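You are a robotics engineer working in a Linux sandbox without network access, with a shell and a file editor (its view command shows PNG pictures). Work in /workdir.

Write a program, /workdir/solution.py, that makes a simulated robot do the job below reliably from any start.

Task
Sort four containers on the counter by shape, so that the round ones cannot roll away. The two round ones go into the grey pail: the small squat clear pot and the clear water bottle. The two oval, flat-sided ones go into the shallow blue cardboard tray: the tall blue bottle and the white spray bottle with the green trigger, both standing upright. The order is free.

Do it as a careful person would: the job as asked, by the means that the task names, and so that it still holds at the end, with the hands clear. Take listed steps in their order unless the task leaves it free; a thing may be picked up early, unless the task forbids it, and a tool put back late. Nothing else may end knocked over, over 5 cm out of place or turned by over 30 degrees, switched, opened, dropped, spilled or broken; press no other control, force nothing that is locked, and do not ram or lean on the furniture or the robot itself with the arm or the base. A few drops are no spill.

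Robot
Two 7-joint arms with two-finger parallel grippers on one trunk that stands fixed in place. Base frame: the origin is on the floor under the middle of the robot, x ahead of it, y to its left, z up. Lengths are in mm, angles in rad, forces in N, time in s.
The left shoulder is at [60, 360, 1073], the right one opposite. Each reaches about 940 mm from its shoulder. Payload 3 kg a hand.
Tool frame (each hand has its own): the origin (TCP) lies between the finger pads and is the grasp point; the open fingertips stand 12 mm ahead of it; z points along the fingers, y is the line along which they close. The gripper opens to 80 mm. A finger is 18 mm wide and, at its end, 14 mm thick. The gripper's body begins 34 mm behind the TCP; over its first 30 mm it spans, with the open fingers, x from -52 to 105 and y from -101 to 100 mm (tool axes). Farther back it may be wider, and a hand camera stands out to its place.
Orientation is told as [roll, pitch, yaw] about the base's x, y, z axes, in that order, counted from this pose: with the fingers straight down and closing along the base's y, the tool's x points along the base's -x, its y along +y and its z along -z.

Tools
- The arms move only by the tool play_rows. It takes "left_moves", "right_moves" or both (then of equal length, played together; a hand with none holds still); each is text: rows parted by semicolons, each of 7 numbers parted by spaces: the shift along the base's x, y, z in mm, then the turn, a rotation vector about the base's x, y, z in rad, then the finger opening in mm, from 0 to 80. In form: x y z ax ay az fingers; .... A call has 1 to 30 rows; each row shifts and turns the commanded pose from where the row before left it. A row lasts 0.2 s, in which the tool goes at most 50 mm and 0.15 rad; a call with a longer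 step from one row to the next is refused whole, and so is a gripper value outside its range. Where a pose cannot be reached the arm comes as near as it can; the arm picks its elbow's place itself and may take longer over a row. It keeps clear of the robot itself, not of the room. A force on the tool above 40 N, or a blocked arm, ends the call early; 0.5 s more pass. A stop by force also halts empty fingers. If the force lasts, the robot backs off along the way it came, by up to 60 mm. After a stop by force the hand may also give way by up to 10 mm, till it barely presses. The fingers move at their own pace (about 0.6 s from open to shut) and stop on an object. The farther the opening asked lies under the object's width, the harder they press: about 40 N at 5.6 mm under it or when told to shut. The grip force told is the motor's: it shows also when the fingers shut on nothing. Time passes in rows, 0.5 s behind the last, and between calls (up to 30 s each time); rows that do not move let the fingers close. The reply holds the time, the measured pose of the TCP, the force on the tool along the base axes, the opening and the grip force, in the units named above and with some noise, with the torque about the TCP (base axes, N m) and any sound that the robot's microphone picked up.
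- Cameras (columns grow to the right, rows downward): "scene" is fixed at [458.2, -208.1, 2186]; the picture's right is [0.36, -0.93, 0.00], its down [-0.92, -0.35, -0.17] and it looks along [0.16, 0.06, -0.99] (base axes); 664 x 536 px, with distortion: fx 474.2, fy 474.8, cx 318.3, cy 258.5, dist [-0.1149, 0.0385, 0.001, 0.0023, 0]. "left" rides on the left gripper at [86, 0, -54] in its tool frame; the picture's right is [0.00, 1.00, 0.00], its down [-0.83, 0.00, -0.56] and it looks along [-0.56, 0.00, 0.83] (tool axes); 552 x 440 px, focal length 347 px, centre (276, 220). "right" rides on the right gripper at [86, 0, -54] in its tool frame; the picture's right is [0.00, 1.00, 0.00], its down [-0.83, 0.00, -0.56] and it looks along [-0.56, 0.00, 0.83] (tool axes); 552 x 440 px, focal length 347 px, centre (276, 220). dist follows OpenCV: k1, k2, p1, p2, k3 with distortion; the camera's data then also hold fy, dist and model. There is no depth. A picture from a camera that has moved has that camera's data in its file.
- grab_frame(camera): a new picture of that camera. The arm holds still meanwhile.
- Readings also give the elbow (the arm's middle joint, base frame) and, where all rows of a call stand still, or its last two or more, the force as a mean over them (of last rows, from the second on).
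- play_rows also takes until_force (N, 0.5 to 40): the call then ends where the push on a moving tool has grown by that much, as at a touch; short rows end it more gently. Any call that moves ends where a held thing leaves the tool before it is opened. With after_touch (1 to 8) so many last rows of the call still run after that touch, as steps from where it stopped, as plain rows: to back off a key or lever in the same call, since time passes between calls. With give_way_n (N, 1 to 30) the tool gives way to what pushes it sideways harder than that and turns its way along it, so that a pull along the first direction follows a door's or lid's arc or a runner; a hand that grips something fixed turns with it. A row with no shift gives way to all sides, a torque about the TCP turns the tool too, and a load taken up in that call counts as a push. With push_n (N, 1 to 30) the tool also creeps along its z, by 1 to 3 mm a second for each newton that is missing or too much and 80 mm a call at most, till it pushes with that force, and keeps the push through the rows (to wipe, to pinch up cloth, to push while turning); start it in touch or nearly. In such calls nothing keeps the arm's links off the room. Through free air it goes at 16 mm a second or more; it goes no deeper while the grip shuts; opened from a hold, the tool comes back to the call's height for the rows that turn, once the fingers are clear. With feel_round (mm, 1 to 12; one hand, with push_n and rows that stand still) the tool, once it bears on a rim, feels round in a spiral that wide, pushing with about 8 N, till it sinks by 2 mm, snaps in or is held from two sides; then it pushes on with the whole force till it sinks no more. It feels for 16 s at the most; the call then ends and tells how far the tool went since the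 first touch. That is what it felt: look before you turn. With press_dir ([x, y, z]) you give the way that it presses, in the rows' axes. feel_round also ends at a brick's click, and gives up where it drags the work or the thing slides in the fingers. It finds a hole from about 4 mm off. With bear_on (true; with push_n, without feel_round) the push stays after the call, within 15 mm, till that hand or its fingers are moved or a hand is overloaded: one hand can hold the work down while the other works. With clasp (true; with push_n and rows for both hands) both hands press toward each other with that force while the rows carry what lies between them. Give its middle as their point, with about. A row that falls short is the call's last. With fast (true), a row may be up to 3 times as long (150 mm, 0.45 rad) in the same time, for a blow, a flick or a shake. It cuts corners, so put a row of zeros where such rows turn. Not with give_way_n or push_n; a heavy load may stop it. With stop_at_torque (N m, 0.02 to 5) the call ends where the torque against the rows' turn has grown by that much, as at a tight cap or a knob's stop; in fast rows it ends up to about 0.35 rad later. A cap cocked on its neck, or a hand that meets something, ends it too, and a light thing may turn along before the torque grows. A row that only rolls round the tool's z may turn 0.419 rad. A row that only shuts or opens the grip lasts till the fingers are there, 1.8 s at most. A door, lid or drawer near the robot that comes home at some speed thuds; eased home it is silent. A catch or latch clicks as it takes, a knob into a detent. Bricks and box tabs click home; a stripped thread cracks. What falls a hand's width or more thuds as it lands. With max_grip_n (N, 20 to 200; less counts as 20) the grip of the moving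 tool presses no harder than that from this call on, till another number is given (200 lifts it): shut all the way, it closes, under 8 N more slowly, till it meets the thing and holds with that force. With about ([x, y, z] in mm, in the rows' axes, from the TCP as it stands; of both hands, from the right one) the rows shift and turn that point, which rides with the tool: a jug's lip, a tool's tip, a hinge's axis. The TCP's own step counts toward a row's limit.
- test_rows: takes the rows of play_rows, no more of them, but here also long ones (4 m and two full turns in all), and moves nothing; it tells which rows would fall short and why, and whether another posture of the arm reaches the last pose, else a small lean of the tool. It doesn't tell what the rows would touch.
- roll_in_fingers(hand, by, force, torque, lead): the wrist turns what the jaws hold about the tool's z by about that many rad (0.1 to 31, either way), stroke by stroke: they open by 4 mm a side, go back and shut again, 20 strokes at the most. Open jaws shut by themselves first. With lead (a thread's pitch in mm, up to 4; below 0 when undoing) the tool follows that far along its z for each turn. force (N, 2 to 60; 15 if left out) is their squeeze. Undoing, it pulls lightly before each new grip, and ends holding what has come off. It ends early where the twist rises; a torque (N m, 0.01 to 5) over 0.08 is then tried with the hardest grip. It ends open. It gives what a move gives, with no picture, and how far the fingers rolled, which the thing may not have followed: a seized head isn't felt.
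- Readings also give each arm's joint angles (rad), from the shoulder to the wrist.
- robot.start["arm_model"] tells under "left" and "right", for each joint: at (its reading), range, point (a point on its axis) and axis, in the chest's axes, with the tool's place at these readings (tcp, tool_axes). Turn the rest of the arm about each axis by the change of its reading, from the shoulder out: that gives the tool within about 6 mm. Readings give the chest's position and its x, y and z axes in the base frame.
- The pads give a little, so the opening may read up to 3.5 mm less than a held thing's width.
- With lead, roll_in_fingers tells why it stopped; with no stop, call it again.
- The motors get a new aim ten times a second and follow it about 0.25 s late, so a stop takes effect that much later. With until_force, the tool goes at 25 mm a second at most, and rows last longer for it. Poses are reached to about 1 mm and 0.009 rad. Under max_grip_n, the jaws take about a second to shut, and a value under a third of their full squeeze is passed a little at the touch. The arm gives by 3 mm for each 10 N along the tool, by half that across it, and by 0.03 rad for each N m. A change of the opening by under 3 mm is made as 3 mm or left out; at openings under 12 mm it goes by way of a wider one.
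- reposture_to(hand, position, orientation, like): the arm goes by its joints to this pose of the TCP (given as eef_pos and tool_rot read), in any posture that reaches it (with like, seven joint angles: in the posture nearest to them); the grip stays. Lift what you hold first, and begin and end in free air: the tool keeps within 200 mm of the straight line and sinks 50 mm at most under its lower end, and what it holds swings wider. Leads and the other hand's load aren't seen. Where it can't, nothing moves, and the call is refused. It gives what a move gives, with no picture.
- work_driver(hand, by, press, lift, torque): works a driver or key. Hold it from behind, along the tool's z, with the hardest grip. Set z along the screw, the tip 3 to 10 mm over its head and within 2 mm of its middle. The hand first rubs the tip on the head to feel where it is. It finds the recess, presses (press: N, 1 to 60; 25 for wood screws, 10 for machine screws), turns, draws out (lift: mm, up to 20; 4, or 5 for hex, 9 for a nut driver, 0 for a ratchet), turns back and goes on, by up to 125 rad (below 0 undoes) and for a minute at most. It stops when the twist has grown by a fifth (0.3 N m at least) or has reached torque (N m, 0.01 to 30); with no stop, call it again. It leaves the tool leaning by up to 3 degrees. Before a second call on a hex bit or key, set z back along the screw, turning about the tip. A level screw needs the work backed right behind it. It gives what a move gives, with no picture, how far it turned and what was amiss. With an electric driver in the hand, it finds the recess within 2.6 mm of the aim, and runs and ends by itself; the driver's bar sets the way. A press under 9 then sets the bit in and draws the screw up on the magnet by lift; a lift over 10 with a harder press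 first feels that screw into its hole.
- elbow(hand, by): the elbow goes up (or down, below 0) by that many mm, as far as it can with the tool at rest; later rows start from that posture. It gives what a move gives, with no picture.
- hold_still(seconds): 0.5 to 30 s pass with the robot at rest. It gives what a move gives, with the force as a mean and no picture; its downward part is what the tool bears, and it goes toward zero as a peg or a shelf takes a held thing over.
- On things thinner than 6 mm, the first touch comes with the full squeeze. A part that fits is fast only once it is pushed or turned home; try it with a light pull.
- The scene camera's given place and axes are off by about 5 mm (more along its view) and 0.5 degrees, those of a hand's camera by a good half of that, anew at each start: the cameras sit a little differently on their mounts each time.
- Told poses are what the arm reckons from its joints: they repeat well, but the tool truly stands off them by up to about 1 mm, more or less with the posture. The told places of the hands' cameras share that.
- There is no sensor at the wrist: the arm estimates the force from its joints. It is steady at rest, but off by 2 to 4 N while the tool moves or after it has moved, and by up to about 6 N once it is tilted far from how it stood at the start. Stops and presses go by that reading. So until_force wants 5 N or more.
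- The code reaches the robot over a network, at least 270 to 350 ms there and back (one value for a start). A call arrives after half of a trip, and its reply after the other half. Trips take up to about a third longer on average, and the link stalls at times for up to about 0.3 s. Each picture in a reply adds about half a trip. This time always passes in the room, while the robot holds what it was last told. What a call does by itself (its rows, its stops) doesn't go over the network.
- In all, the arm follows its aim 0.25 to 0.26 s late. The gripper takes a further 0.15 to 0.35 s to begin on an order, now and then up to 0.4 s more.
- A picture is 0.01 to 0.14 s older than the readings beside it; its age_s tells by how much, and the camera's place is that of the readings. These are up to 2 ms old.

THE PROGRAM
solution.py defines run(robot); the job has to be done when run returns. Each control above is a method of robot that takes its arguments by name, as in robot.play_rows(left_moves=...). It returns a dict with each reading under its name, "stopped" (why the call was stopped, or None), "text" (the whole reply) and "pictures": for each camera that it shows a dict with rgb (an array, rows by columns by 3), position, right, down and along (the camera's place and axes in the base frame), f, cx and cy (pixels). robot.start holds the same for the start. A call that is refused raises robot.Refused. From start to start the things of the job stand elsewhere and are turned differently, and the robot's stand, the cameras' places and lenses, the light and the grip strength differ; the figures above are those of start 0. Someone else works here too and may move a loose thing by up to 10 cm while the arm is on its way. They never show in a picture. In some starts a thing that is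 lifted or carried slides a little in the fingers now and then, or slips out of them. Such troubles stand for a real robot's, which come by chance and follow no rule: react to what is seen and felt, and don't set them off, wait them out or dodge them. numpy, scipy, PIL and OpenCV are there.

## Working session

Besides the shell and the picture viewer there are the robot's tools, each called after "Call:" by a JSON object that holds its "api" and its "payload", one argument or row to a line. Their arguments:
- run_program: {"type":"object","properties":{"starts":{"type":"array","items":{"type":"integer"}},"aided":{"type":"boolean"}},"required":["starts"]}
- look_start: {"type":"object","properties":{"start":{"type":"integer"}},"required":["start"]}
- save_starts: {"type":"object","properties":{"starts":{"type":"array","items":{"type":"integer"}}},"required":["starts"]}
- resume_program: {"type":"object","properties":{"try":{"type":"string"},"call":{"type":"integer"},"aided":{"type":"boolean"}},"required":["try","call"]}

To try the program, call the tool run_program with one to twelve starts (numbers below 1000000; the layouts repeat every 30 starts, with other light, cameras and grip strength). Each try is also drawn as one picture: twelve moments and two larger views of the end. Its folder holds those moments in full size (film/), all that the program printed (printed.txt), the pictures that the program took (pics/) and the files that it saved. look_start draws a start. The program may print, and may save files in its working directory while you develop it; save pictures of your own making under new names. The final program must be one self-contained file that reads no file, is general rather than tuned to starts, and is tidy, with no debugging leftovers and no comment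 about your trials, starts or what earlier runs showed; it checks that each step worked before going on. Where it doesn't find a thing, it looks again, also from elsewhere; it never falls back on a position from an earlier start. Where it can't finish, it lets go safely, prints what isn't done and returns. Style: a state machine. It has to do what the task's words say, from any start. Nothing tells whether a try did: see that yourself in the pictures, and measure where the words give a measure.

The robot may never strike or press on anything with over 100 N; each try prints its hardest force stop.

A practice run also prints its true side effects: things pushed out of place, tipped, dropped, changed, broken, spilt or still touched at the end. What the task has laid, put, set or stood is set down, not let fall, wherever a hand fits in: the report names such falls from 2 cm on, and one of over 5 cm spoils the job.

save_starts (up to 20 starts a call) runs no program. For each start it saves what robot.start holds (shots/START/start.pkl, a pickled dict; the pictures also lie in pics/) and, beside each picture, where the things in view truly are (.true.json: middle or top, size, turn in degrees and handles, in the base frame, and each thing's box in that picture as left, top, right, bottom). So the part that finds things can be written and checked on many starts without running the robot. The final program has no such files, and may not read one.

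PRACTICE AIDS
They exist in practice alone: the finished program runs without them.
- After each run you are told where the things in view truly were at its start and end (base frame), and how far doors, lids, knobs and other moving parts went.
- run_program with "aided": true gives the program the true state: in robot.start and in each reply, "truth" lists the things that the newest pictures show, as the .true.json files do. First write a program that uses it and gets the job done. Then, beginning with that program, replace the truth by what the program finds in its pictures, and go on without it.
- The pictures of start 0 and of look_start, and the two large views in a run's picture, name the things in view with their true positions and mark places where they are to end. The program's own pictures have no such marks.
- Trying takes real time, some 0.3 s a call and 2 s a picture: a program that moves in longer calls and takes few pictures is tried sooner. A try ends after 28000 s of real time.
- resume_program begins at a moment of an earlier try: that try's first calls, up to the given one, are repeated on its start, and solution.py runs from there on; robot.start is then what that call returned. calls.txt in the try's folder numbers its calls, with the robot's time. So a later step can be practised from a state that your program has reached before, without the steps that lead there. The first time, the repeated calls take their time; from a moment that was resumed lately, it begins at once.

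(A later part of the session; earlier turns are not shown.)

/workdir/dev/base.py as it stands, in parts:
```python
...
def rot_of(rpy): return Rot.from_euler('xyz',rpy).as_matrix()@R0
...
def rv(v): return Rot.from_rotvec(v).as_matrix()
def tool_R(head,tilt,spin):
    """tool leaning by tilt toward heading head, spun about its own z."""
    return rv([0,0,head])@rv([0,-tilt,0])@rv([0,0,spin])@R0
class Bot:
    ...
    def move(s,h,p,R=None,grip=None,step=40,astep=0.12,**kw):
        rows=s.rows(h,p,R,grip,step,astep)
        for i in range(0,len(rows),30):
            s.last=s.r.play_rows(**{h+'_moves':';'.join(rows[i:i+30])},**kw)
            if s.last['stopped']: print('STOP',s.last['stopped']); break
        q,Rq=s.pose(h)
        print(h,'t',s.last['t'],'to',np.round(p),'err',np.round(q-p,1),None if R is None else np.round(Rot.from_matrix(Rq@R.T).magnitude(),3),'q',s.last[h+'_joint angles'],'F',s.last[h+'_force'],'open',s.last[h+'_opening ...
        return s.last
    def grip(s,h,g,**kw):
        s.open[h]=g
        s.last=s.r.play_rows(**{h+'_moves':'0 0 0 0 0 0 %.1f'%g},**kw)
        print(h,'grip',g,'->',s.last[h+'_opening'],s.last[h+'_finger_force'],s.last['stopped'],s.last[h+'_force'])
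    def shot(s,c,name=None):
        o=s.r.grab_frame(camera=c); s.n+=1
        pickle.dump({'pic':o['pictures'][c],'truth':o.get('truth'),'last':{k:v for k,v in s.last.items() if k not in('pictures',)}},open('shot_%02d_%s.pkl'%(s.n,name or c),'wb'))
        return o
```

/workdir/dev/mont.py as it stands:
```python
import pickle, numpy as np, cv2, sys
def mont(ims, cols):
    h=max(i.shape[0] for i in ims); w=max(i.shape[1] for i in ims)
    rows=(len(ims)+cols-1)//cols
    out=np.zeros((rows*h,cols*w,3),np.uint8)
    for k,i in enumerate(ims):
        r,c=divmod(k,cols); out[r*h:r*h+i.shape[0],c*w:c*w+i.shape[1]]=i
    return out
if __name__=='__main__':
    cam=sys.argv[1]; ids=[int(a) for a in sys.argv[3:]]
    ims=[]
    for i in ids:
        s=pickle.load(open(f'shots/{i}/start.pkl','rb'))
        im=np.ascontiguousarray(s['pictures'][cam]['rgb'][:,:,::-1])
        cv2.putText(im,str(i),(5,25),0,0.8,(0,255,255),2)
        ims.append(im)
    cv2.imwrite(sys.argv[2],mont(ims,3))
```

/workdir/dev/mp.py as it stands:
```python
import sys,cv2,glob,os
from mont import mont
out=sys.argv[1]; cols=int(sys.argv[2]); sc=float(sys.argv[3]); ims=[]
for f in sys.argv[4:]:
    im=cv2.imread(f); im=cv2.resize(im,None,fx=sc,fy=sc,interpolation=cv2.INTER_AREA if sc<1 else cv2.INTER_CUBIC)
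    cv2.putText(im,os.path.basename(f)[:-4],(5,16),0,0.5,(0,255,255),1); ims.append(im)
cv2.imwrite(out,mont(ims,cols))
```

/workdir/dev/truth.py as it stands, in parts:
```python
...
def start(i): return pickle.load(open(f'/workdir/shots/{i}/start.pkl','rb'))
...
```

View /workdir/view/m1.png

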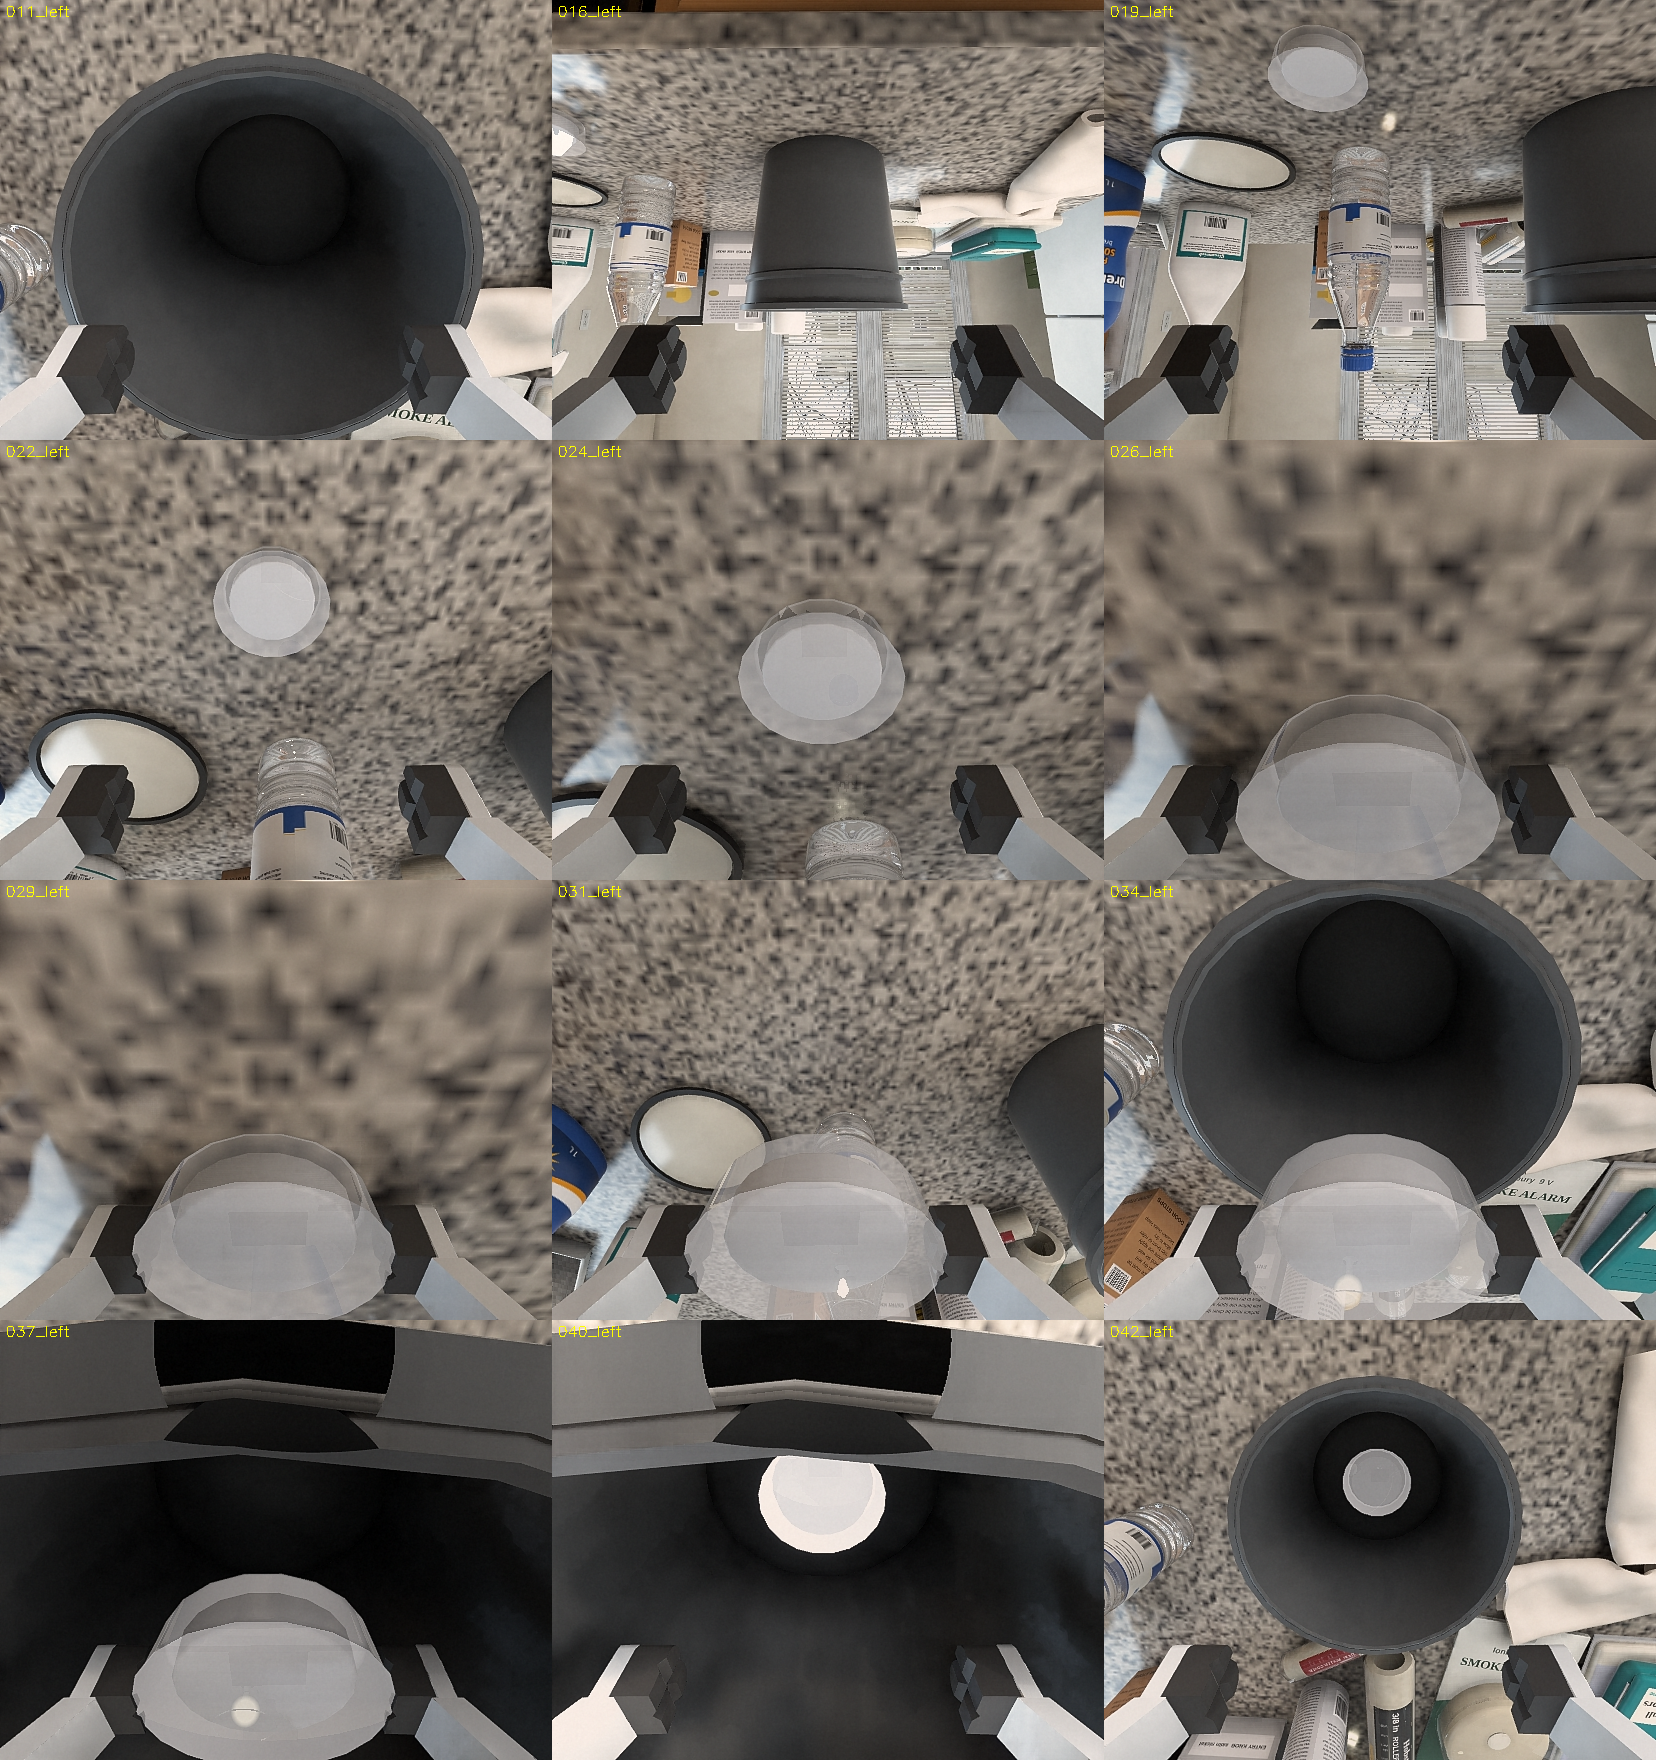

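```bash
cd /workdir && cat > dev/kin.py <<'E'
CAM_AT=np.array([86.,0,-54])
CAM_AXES=np.array([[0,1,0],[-0.828,0,-0.561],[-0.561,0,0.828]]).T
def look_pose(eye,target,under=True,hint=None):
    a=np.array(target,float)-eye; a/=np.linalg.norm(a)
    up=np.array([0,0,1.]) if hint is None else np.array(hint,float)
    d=up-a*(up@a); d/=np.linalg.norm(d)
    if not under: d=-d
    r=np.cross(d,a)
    R=np.c_[r,d,a]@CAM_AXES.T
    u,_,v=np.linalg.svd(R); R=u@v
    return np.array(eye)-R@CAM_AT,R
def fk(m,q,chest):
    R=np.eye(3); t=np.zeros(3); pts=[]; axs=[]
    for p,a,dq in zip(np.array(m['point']),np.array(m['axis']),np.array(q)-m['at']):
        a=a/np.linalg.norm(a)
        pts.append(R@p+t+chest); axs.append(R@a)
        Q=rv(a*dq); t=R@(p-Q@p)+t; R=R@Q
    return R@m['tcp']+t+chest, R@np.array(m['tool_axes']).T, np.array(pts), np.array(axs)
E
cat dev/base.py dev/kin.py > /tmp/k.py; cat >> /tmp/k.py <<'E'
import glob
s=pickle.load(open('shots/0/start.pkl','rb'))
for f in sorted(glob.glob('runs/002_start0/shot*left.pkl')):
    d=pickle.load(open(f,'rb')); l=d['last']
    p,R,pts,axs=fk(s['arm_model']['left'],l['left_joint angles'],np.array(l['chest position']))
    Rm=rot_of(l['left_tool_rot']); pic=d['pic']
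    print(np.round(p-l['left_eef_pos'],1),np.round(Rot.from_matrix(R@Rm.T).magnitude(),4),np.round(pts[3]-l['left_elbow'],1),np.round(Rm.T@(pic['position']-l['left_eef_pos']),1),np.round(Rm.T@pic['along'],3))
E
python3 /tmp/k.py
cat > dev/ex2.py <<'E'
def run(robot):
    b=Bot(robot)
    S=np.array([627,-194,1130.])
    b.move('right',[400,-420,1400])
    def view(h,eye,target,**k):
        p,R=look_pose(np.array(eye,float),target,**k); b.move(h,p,R); b.shot(h)
    # spray bottle from its flat side and from behind
    view('left',[590,-20,1290],S)
    view('left',[590,-20,1165],[627,-194,1165])
    view('left',[590,-20,1165],[627,-194,1080])
    view('left',[570,30,1140],[627,-194,1040])
    view('left',[480,-20,1290],S)
    view('left',[400,60,1290],S)
    b.move('left',[400,250,1380],tool_R(0,0,0))
    view('right',[400,-246,1300],S)
    view('right',[420,-242,1140],[627,-194,1100])
    view('right',[400,-246,1300],S)
    view('right',[600,-200,1380],[627,-194,1130],hint=[1,0,0])
    view('right',[560,-200,1380],[627,-194,1130],hint=[1,0,0])
    b.move('right',[627,-194,1260],tool_R(0,0,np.radians(13))); b.shot('right')
    b.move('right',[627,-194,1170],tool_R(0,0,np.radians(13)),step=10,until_force=6); b.shot('right')
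    b.grip('right',0,max_grip_n=40); b.shot('right')
    print(robot.hold_still(seconds=1)['right_mean force'])
    b.move('right',[627,-194,1230],step=15); b.shot('right')
    print(robot.hold_still(seconds=1)['right_mean force'])
    b.move('right',[560,-150,1230],step=15)
    view('left',[380,60,1250],[560,-150,1130])
    view('left',[400,40,1110],[560,-150,1110])
    for a in (43,-2,-47,-92,-137):
        b.move('right',[560,-150,1230],tool_R(0,0,np.radians(a))); o=b.shot('left'); print([t for t in o['truth'] if 'spray b' in t['name']])
    b.move('right',[627,-194,1230],tool_R(0,0,np.radians(13)))
    b.move('right',[627,-194,1160],step=10,until_force=6)
    b.grip('right',80)
    b.move('right',[627,-194,1300])
E
cat dev/base.py dev/kin.py dev/ex2.py > solution.py
```

```text
[-0.1  0.4 -0.2] 0.0018 [-0.2  0.4 -0.5] [ 86.7  -0.  -54.3] [-0.562  0.004  0.827]
[0.5 0.2 0. ] 0.0017 [-0.1  0.1  0.3] [ 86.5   0.6 -54.2] [-0.562  0.001  0.827]
[-0.1 -0.9 -0.1] 0.0032 [ 0.  -0.2 -0.2] [ 87.2   1.2 -54.2] [-0.561  0.001  0.828]
[ 0.3  0.7 -0.3] 0.0021 [0.2 0.4 0. ] [ 86.9   0.6 -54.9] [-0.564  0.001  0.826]
[0.  0.6 0.1] 0.0009 [-0.1  0.  -0.4] [ 86.3   0.9 -54.9] [-0.56  -0.002  0.829]
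[ 0.3  0.7 -0.5] 0.0011 [-0.5  0.3  0.3] [ 86.6   1.2 -54.1] [-0.565 -0.005  0.825]
[-0.1 -0.4 -0.2] 0.0011 [0.3 0.3 0.2] [ 86.5   0.5 -53.4] [-0.561  0.001  0.828]
[-0.1  0.2 -0.2] 0.0013 [-0.  -0.4  0.1] [ 86.9   1.1 -54.3] [-0.562  0.002  0.827]
[ 0.2 -0.3  0.2] 0.0021 [-0.  -0.4  0.4] [ 86.5   0.9 -54. ] [-0.562  0.001  0.827]
[-0.7 -0.3 -0.6] 0.0029 [ 0.1 -0.2 -0.5] [ 86.6   0.8 -54.2] [-0.562  0.001  0.827]
[-0.1 -0.5  1. ] 0.0032 [-0.5  0.3  0.1] [ 86.7   0.7 -54.3] [-0.562  0.001  0.827]
[-0.3 -0.8 -0.8] 0.0021 [ 0.1 -0.6 -0.5] [ 86.7   0.8 -54.5] [-0.563  0.003  0.827]
[-0.5 -0.9 -0. ] 0.0013 [0.  0.2 0.5] [ 86.7   1.1 -54.5] [-0.563 -0.     0.827]
[-0.5 -0.8 -0.2] 0.0014 [ 0.   0.2 -0.5] [ 86.7   1.1 -54.3] [-0.562  0.     0.827]
[-0.3 -0.5  0. ] 0.0014 [-0.1 -0.4  0. ] [ 87.    1.2 -53.9] [-0.563  0.     0.826]
```

Call:
{"api": "run_program", "payload": {
  "starts": [19],
  "aided": true
}}

```text
start 19: the program ran to its end; ended at 88 s after 53 calls; force stops 0; side effects: none; picture: runs/003_start19/film.png
truly, at the start (base frame, mm): spray bottle middle [627.0, -194.0, 1050.0], turned -167.0 degrees; painting set box top [705.0, -600.0, 918.0], turned -169.0 degrees; fabric softener middle [698.0, -312.0, 1046.0], turned -159.0 degrees; touch-up pot middle [739.0, -35.0, 925.0], turned -85.0 degrees; pail grey top [629.0, 148.0, 919.0], turned 14.0 degrees; water bottle middle [863.0, 6.0, 1021.0], turned -151.0 degrees; lid middle [698.0, -312.0, 1163.0], turned -159.0 degrees; spray bottle trigger middle [663.0, -186.0, 1140.0], turned to -0.0 degrees (shut 0.0, open 20.0); paint pail middle [629.0, 148.0, 998.0], turned 14.0 degrees; lid middle [863.0, 6.0, 1125.0], turned -151.0 degrees
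truly, at the end (base frame, mm): spray bottle middle [626.0, -196.0, 1050.0], turned -167.0 degrees; fabric softener middle [698.0, -312.0, 1046.0], turned -159.0 degrees; touch-up pot middle [739.0, -35.0, 925.0], turned -85.0 degrees; pail grey top [629.0, 148.0, 919.0], turned 14.0 degrees; water bottle middle [863.0, 6.0, 1021.0], turned -151.0 degrees; spray bottle trigger middle [662.0, -188.0, 1140.0], turned to -0.0 degrees (shut 0.0, open 20.0); lid middle [698.0, -312.0, 1163.0], turned -159.0 degrees; paint pail middle [629.0, 148.0, 998.0], turned 14.0 degrees; lid middle [863.0, 6.0, 1125.0], turned -151.0 degrees; paint can lid middle [785.0, -172.0, 918.0], turned -90.0 degrees
truly, parts that move: spray bottle trigger turns from 0 (shut) to 20 (open) degrees: -0 at the start, -0 to -0 on the way, -0 at the end; dishwasher rinse button slides from 0 (shut) to 3 (open) mm: -0 at the start, -0 to -0 on the way, -0 at the end
': 1, 'foot_top_z': [973.0, 1244.0]}, {'name': 'spray bottle trigger', 'centre': [597.0, -151.0, 1199.0], 'handles': [[603.0, -151.0, 1193.0]], 'moves': 'turns', 'axis': [0.02, 1.0, 0.0], 'pivot': [593.0, -151.0, 1222.0], 'now': -0.0, 'shut_open': [0.0, 20.0]}]
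right t 66.9 to [ 560 -150 1230] err [ 0.1  0.  -0.5] 0.002 q [0.134, -0.059, 0.255, 1.73, 0.012, 1.471, 1.21] F [-2.3, 0.8, -6.8] open 23.9 44.5 []
[{'name': 'spray bottle', 'centre': [559.0, -150.0, 1109.0], 'size': [111.0, 58.0, 270.0], 'yaw': 133.0, 'tilt': 0, 'foot_top_z': [974.0, 1244.0]}, {'name': 'spray bottle trigger', 'centre': [585.0, -177.0, 1199.0], 'handles': [[589.0, -182.0, 1194.0]], 'moves': 'turns', 'axis': [0.73, 0.68, 0.0], 'pivot': [582.0, -174.0, 1222.0], 'now': -0.0, 'shut_open': [0.0, 20.0]}]
right t 69.7 to [ 560 -150 1230] err [-0.7 -0.2  0.7] 0.007 q [0.115, -0.068, 0.271, 1.737, 0.021, 1.464, 1.986] F [-1.5, 0.6, -8.0] open 23.9 44.1 []
[{'name': 'spray bottle', 'centre': [560.0, -149.0, 1109.0], 'size': [111.0, 58.0, 270.0], 'yaw': 88.0, 'tilt': 1, 'foot_top_z': [974.0, 1245.0]}, {'name': 'spray bottle trigger', 'centre': [558.0, -187.0, 1199.0], 'handles': [[558.0, -194.0, 1194.0]], 'moves': 'turns', 'axis': [1.0, -0.04, 0.01], 'pivot': [558.0, -183.0, 1222.0], 'now': -0.0, 'shut_open': [0.0, 20.0]}]
right t 74.1 to [ 560 -150 1230] err [-0.3 -0.8  0.1] 0.051 q [-1.532, -1.051, 1.114, 1.646, 0.976, 1.922, 2.072] F [-1.1, 1.0, -7.5] open 23.9 44.1 []
[{'name': 'spray bottle', 'centre': [560.0, -151.0, 1109.0], 'size': [111.0, 58.0, 270.0], 'yaw': 46.0, 'tilt': 0, 'foot_top_z': [974.0, 1245.0]}, {'name': 'spray bottle trigger', 'centre': [534.0, -177.0, 1200.0], 'handles': [[529.0, -182.0, 1194.0]], 'moves': 'turns', 'axis': [0.72, -0.7, 0.0], 'pivot': [537.0, -174.0, 1222.0], 'now': -0.0, 'shut_open': [0.0, 20.0]}]
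right t 80.7 to [ 627 -194 1230] err [ 1.3  0.  -0.2] 0.009 q [-1.67, -0.574, 1.546, 1.499, 0.569, 1.639, -0.305] F [-0.2, -0.6, -8.4] open 23.9 44.5 []
STOP stopped in row 7 (right hand): the force on the tool changed by as much as was asked; the commanded pose now lies on the row's line, as far along as the tool got
right t 84.4 to [ 627 -194 1160] err [-0.2 -0.6 10.8] None q [-1.6, -0.593, 1.545, 1.674, 0.59, 1.496, -0.34] F [-0.5, -0.6, -5.5] open 23.9 44.1 []
right grip 80 -> 79.9 0.0 None [0.0, -0.6, -0.7]
right t 87.9 to [ 627 -194 1300] err [ 0.  -0.2 -0.2] None q [-1.834, -0.532, 1.639, 1.236, 0.545, 1.82, -0.265] F [-0.1, 0.4, -0.5] open 79.9 0.0 []
```

```bash
cd /workdir && cut -c1-230 runs/003_start19/printed.txt | head -40; cd runs/003_start19/pics; ls *.png | tr '\n' ' '; python3 /workdir/dev/mp.py /workdir/view/m1.png 3 1 $(ls 0*.png | grep -v ^000 | head -12);  python3 /workdir/dev/mp.py /workdir/view/m2.png 3 1 $(ls 0*.png | grep -v ^000 | tail -n +13)
```

```text
right t 2.5 to [ 400 -420 1400] err [ 1.2  0.2 -0.4] None q [0.002, -0.478, -0.106, 1.677, -0.052, 1.939, -0.113] F [-0.1, -0.2, -0.4] open 79.9 0.1 []
left t 5.9 to [ 610. -114. 1258.] err [-0.2 -0.7  0.7] 0.004 q [0.543, 0.555, 0.225, 0.86, 0.028, 1.539, -0.637] F [1.8, 0.4, -0.6] open 79.9 0.2 []
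left t 8.8 to [ 609. -111. 1206.] err [-0.1  0.3  0.2] 0.004 q [0.246, 0.206, 0.429, 1.747, 0.951, 0.628, -1.358] F [2.8, 1.1, 0.8] open 79.9 0.1 []
left t 11.0 to [ 611. -119. 1162.] err [-0.2 -0.1 -0.3] 0.002 q [0.41, 0.33, 0.29, 1.559, 0.311, 0.873, -0.848] F [2.3, 1.6, 0.3] open 79.9 0.1 []
left t 12.8 to [ 595.  -68. 1141.] err [-0.2 -0.1 -0.1] 0.003 q [0.337, 0.182, 0.3, 1.819, 0.445, 0.75, -0.969] F [3.7, -0.8, 0.9] open 79.9 0.1 []
left t 15.2 to [ 544.  -96. 1270.] err [ 0.8  0.2 -0.8] 0.002 q [0.489, 0.131, 0.279, 1.511, 0.002, 1.145, -0.11] F [1.6, 0.0, -1.1] open 79.9 0.1 []
left t 18.0 to [ 468.  -16. 1288.] err [ 0.9 -1.6  0.4] 0.008 q [0.463, -0.314, 0.23, 2.026, 0.192, 0.901, -0.222] F [1.4, 1.2, -0.3] open 79.9 0.0 []
left t 21.2 to [ 400  250 1380] err [-0.5 -0.3  0.3] 0.008 q [0.215, -0.482, 0.065, 1.742, 0.026, 1.876, 0.278] F [0.9, -0.4, 0.5] open 79.9 0.0 []
right t 23.5 to [ 497. -224. 1278.] err [-0.7 -0.6  0.5] 0.003 q [0.134, -0.522, 0.134, 2.155, 0.058, 1.162, 0.024] F [-0.7, 0.0, 1.3] open 79.9 0.0 []
right t 26.5 to [ 516. -220. 1163.] err [-0.9  0.6  0.5] 0.006 q [0.154, -0.574, 0.162, 2.705, 0.091, 0.215, 0.014] F [-1.3, 0.0, 1.1] open 79.9 0.1 []
right t 28.9 to [ 497. -224. 1278.] err [-0.6 -0.6 -0.2] 0.005 q [0.134, -0.525, 0.136, 2.161, 0.056, 1.157, 0.024] F [-0.1, -0.7, 0.6] open 79.9 0.0 []
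right t 32.5 to [ 651. -198. 1292.] err [-26.4  -4.3  -2. ] 0.151 q [0.18, 0.712, 0.154, 0.372, 0.037, 2.382, 0.298] F [0.3, 1.4, -0.5] open 79.9 0.1 []
right t 34.2 to [ 624. -198. 1301.] err [ -0.6  -3.5 -10. ] 0.037 q [0.169, 0.654, 0.159, 0.478, 0.04, 2.34, 0.297] F [0.3, 0.5, 1.7] open 79.9 0.1 []
right t 36.6 to [ 627 -194 1260] err [ 0.  -0.3 -0.8] 0.007 q [0.106, 0.126, 0.195, 1.428, -0.023, 1.592, 0.079] F [-0.4, 0.4, 0.9] open 79.9 0.0 []
right t 41.6 to [ 627 -194 1170] err [0.3 0.2 0.7] 0.008 q [0.103, 0.087, 0.19, 1.707, -0.021, 1.342, 0.07] F [0.2, 0.0, 0.6] open 79.9 0.1 []
right grip 0 -> 23.9 43.4 None [-0.5, 0.2, 0.4]
[-0.1, 0.0, 0.58]
right t 48.1 to [ 627 -194 1230] err [ 0.   0.  -0.2] None q [0.106, 0.098, 0.192, 1.541, -0.023, 1.497, 0.07] F [-0.6, 1.2, -7.3] open 23.9 44.2 []
[-0.56, 0.92, -7.08]
right t 52.7 to [ 560 -150 1230] err [ 0.  -0.7  0.1] None q [0.154, -0.066, 0.236, 1.737, 0.012, 1.463, 0.159] F [0.2, -0.3, -6.0] open 23.9 44.3 []
left t 56.2 to [ 446.  -17. 1251.] err [-0.5  1.9  0.7] 0.008 q [0.518, -0.384, 0.209, 2.201, 0.22, 0.764, -0.241] F [1.9, -0.6, -0.3] open 79.9 0.1 []
left t 58.7 to [ 460.  -31. 1151.] err [-0.4  0.5 -0.3] 0.004 q [1.283, -0.26, -0.353, 2.51, 0.806, -0.154, -0.836] F [1.6, 0.7, 1.6] open 79.9 0.0 []
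right t 61.3 to [ 560 -150 1230] err [-0.3  0.1 -0.2] 0.005 q [0.166, -0.061, 0.222, 1.731, 0.017, 1.47, -0.361] F [-0.1, 0.1, -8.7] open 23.9 44.0 []
[{'name': 'spray bottle', 'centre': [559.0, -150.0, 1109.0], 'size': [111.0, 58.0, 270.0], 'yaw': -137.0, 'tilt': 0, 'foot_top_z': [974.0, 1244.0]}, {'name': 'spray bottle trigger', 'centre': [586.0, -125.0, 1199.0], 'handles': [[
right t 64.1 to [ 560 -150 1230] err [ 0.6 -0.1 -0.2] 0.01 q [0.15, -0.058, 0.237, 1.726, 0.014, 1.475, 0.414] F [0.9, 1.6, -8.2] open 23.9 44.0 []
[{'name': 'spray bottle', 'centre': [559.0, -150.0, 1109.0], 'size': [111.0, 58.0, 270.0], 'yaw': 179.0, 'tilt': 1, 'foot_top_z': [973.0, 1244.0]}, {'name': 'spray bottle trigger', 'centre': [597.0, -151.0, 1199.0], 'handles': [[6
right t 66.9 to [ 560 -150 1230] err [ 0.1  0.  -0.5] 0.002 q [0.134, -0.059, 0.255, 1.73, 0.012, 1.471, 1.21] F [-2.3, 0.8, -6.8] open 23.9 44.5 []
[{'name': 'spray bottle', 'centre': [559.0, -150.0, 1109.0], 'size': [111.0, 58.0, 270.0], 'yaw': 133.0, 'tilt': 0, 'foot_top_z': [974.0, 1244.0]}, {'name': 'spray bottle trigger', 'centre': [585.0, -177.0, 1199.0], 'handles': [[5
right t 69.7 to [ 560 -150 1230] err [-0.7 -0.2  0.7] 0.007 q [0.115, -0.068, 0.271, 1.737, 0.021, 1.464, 1.986] F [-1.5, 0.6, -8.0] open 23.9 44.1 []
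[{'name': 'spray bottle', 'centre': [560.0, -149.0, 1109.0], 'size': [111.0, 58.0, 270.0], 'yaw': 88.0, 'tilt': 1, 'foot_top_z': [974.0, 1245.0]}, {'name': 'spray bottle trigger', 'centre': [558.0, -187.0, 1199.0], 'handles': [[55
right t 74.1 to [ 560 -150 1230] err [-0.3 -0.8  0.1] 0.051 q [-1.532, -1.051, 1.114, 1.646, 0.976, 1.922, 2.072] F [-1.1, 1.0, -7.5] open 23.9 44.1 []
[{'name': 'spray bottle', 'centre': [560.0, -151.0, 1109.0], 'size': [111.0, 58.0, 270.0], 'yaw': 46.0, 'tilt': 0, 'foot_top_z': [974.0, 1245.0]}, {'name': 'spray bottle trigger', 'centre': [534.0, -177.0, 1200.0], 'handles': [[52
right t 80.7 to [ 627 -194 1230] err [ 1.3  0.  -0.2] 0.009 q [-1.67, -0.574, 1.546, 1.499, 0.569, 1.639, -0.305] F [-0.2, -0.6, -8.4] open 23.9 44.5 []
STOP stopped in row 7 (right hand): the force on the tool changed by as much as was asked; the commanded pose now lies on the row's line, as far along as the tool got
right t 84.4 to [ 627 -194 1160] err [-0.2 -0.6 10.8] None q [-1.6, -0.593, 1.545, 1.674, 0.59, 1.496, -0.34] F [-0.5, -0.6, -5.5] open 23.9 44.1 []
right grip 80 -> 79.9 0.0 None [0.0, -0.6, -0.7]
right t 87.9 to [ 627 -194 1300] err [ 0.  -0.2 -0.2] None q [-1.834, -0.532, 1.639, 1.236, 0.545, 1.82, -0.265] F [-0.1, 0.4, -0.5] open 79.9 0.0 []
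000_left.png 000_right.png 000_scene.png 004_left.png 006_left.png 009_left.png 011_left.png 013_left.png 016_left.png 020_right.png 022_right.png 025_right.png 027_right.png 030_right.png 032_right.png 035_right.png 037_right.png 041_right.png 046_left.png 048_left.png 051_left.png 053_left.png 056_left.png 058_left.png 061_left.png 
```

View /workdir/view/m1.png

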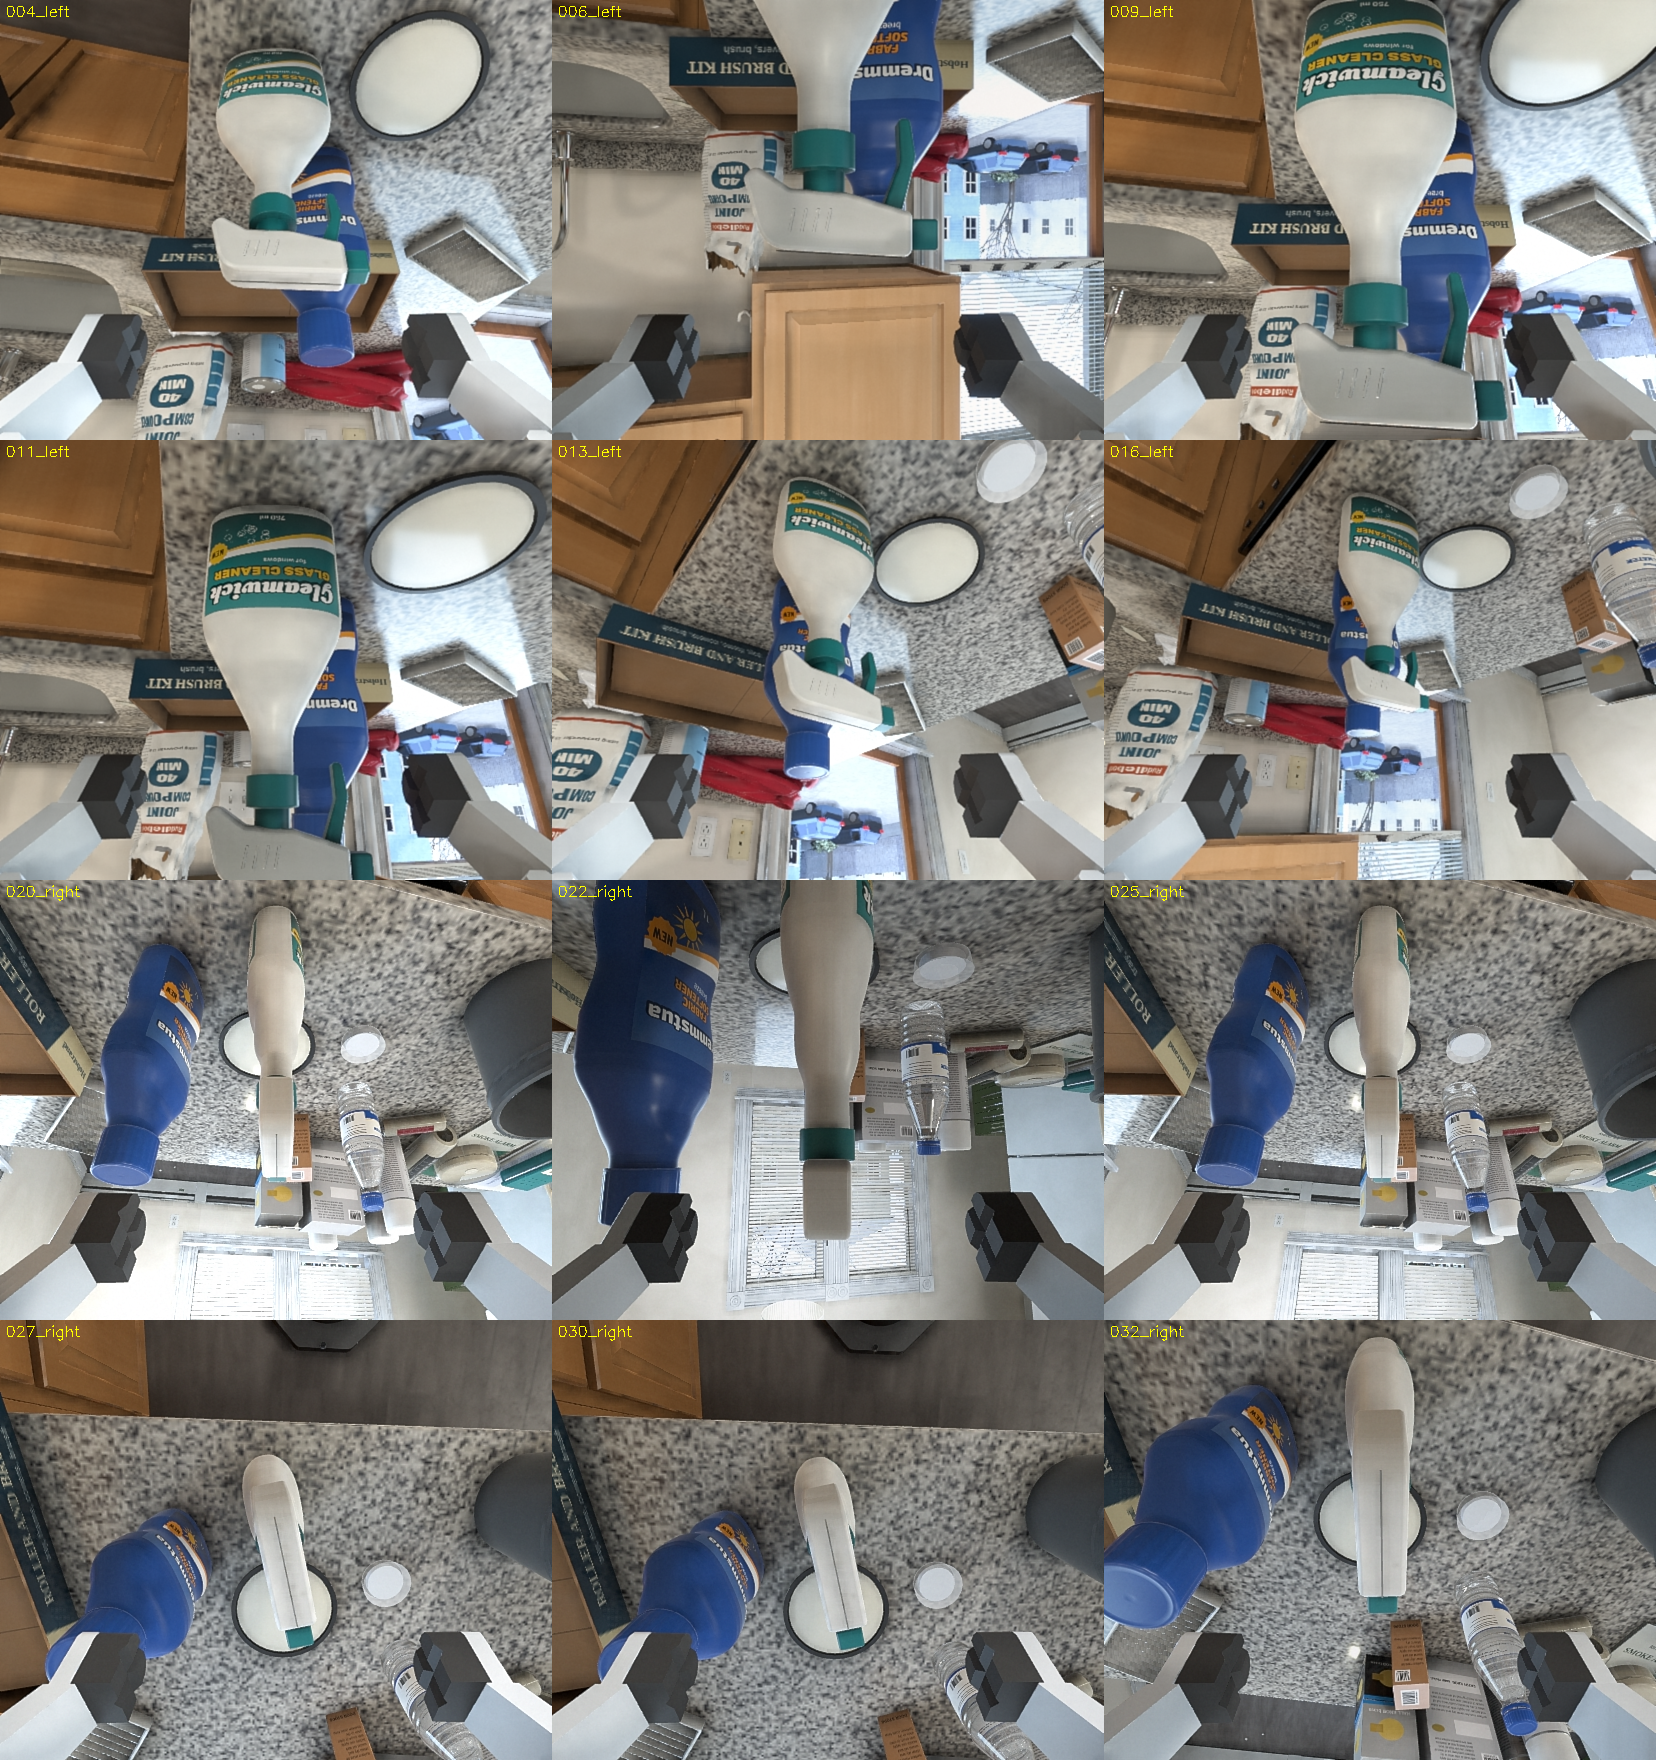

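View /workdir/view/m2.png

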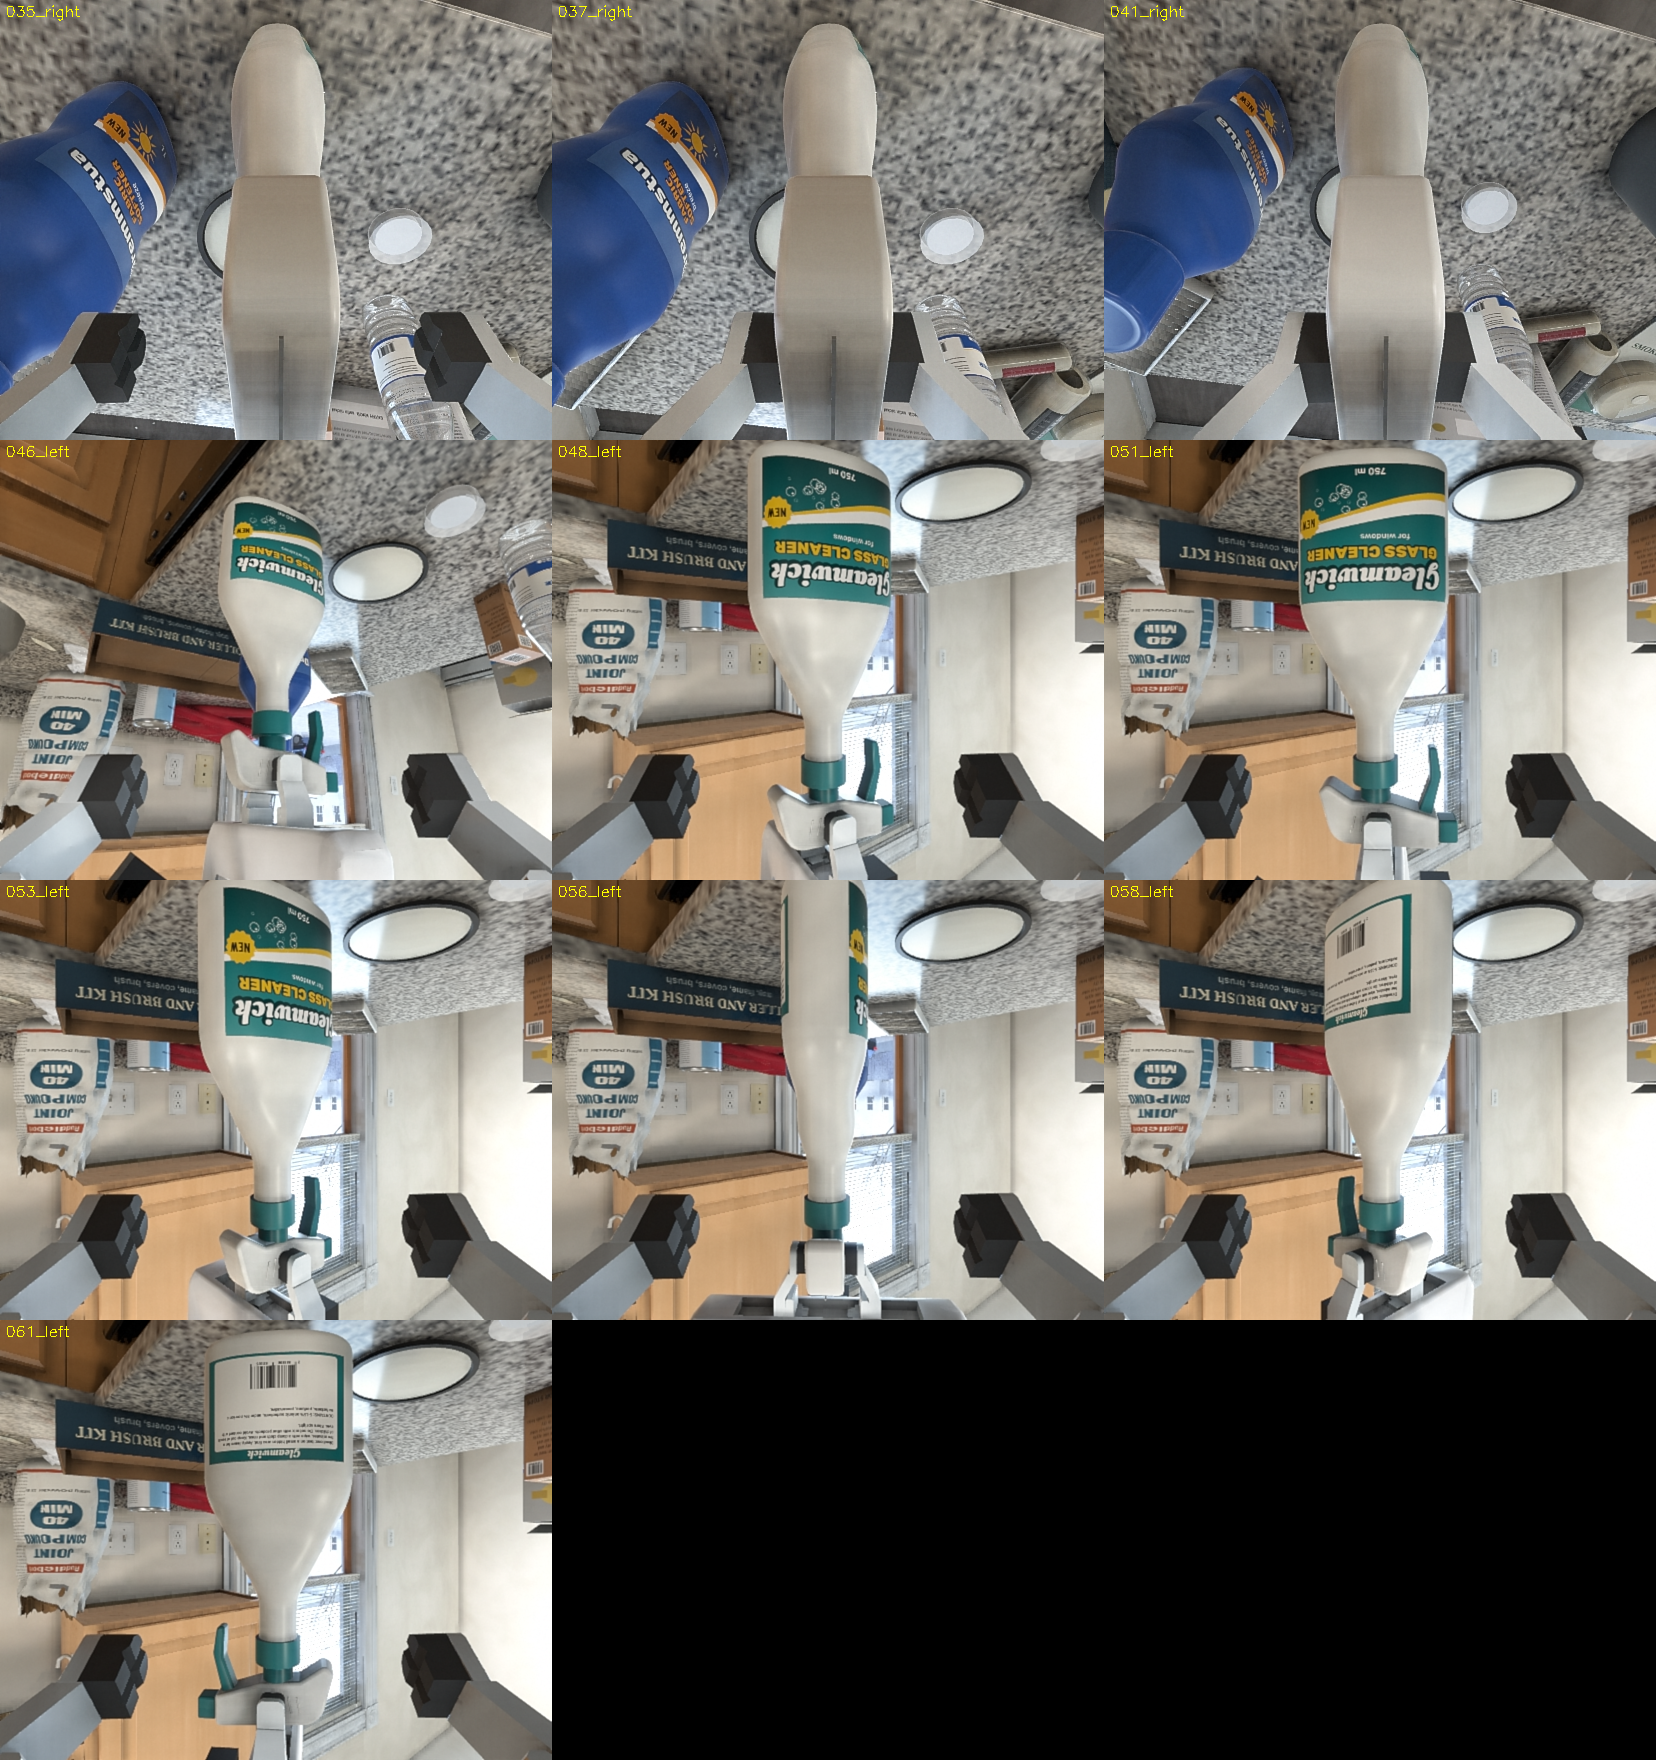

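```bash
cd /workdir && cat > dev/rect.py <<'E'
import pickle, numpy as np, cv2, glob
from mont import mont
def proj(c,P):
    d=np.asarray(P)-c['position']; z=d@c['along']; x=d@c['right']/z; y=d@c['down']/z
    return np.stack([c['cx']+c['f']*x,c['cy']+c['f']*y],-1)
def rect(c,o,yaw,w=80,h0=-10,h1=285,s=3):
    u=np.array([np.cos(yaw),np.sin(yaw),0])
    a=np.arange(-w*s,w*s)/s; b=np.arange(h1*s,h0*s,-1)/s
    P=np.array(o)+a[None,:,None]*u+b[:,None,None]*np.array([0,0,1])
    uv=proj(c,P).astype(np.float32)-0.5
    im=cv2.remap(c['rgb'][:,:,::-1],uv[...,0],uv[...,1],cv2.INTER_CUBIC)
    ov=im.copy()
    for x in range(-w,w+1,10): cv2.line(ov,((x+w)*s,0),((x+w)*s,im.shape[0]),(0,0,255) if x%50==0 else (0,255,255),1)
    for z in range(0,h1,10):
        cv2.line(ov,(0,(h1-z)*s),(im.shape[1],(h1-z)*s),(0,0,255) if z%50==0 else (0,255,255),1)
    im=cv2.addWeighted(im,0.7,ov,0.3,0)
    for z in range(0,h1,20): cv2.putText(im,str(z),(0,(h1-z)*s+4),0,0.45,(0,0,255),1)
    return im
def L(run,n): return pickle.load(open(glob.glob(f'/workdir/runs/{run}/shot_{n:02d}_*.pkl')[0],'rb'))
if __name__=='__main__':
    r='003_start19'; o=[627,-194,915]; y=np.radians(13)
    ims=[rect(L(r,2)['pic'],o,y),rect(L(r,4)['pic'],o,y),rect(L(r,8)['pic'],o,y+np.pi/2),rect(L(r,22)['pic'],[560,-150,974],np.radians(133-90))]
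    cv2.imwrite('/workdir/view/m1.png',mont(ims,4))
    r='002_start0'
    ims=[rect(L(r,5)['pic'],[715,210,915],np.pi/2,w=100,h1=240),rect(L(r,6)['pic'],[771,-20,915],np.pi/2,h1=240),rect(L('003_start19',8)['pic'],[698,-312,915],np.radians(21+90-25))]
    cv2.imwrite('/workdir/view/m2.png',mont(ims,3))
    c=L(r,16)['pic']
    # pail from above: radii of floor, pot
    for name,px,z in (('floor',(1313-1104,1476-1320),919),('floor',(1441-1104,1476-1320),919),('rim',(1228-1104,1515-1320),1080),('rim',(1521-1104,1515-1320),1080),('rimin',(1239-1104,1515-1320),1080),('rimin',(1511-1104,1515-1320),1080)):
        d=c['along']+c['right']*(px[0]-c['cx'])/c['f']+c['down']*(px[1]-c['cy'])/c['f']
        print(name,c['position']+d*(z-c['position'][2])/d[2])
E
cd dev; python3 rect.py
```

```text
floor [710.37041971 143.89301506 919.        ]
floor [709.97374736 274.22010118 919.        ]
rim [ 701.50206591  124.29235014 1080.        ]
rim [ 701.00356536  293.3072122  1080.        ]
rimin [ 701.48336359  130.63330511 1080.        ]
rimin [ 701.02059064  287.53484959 1080.        ]
```

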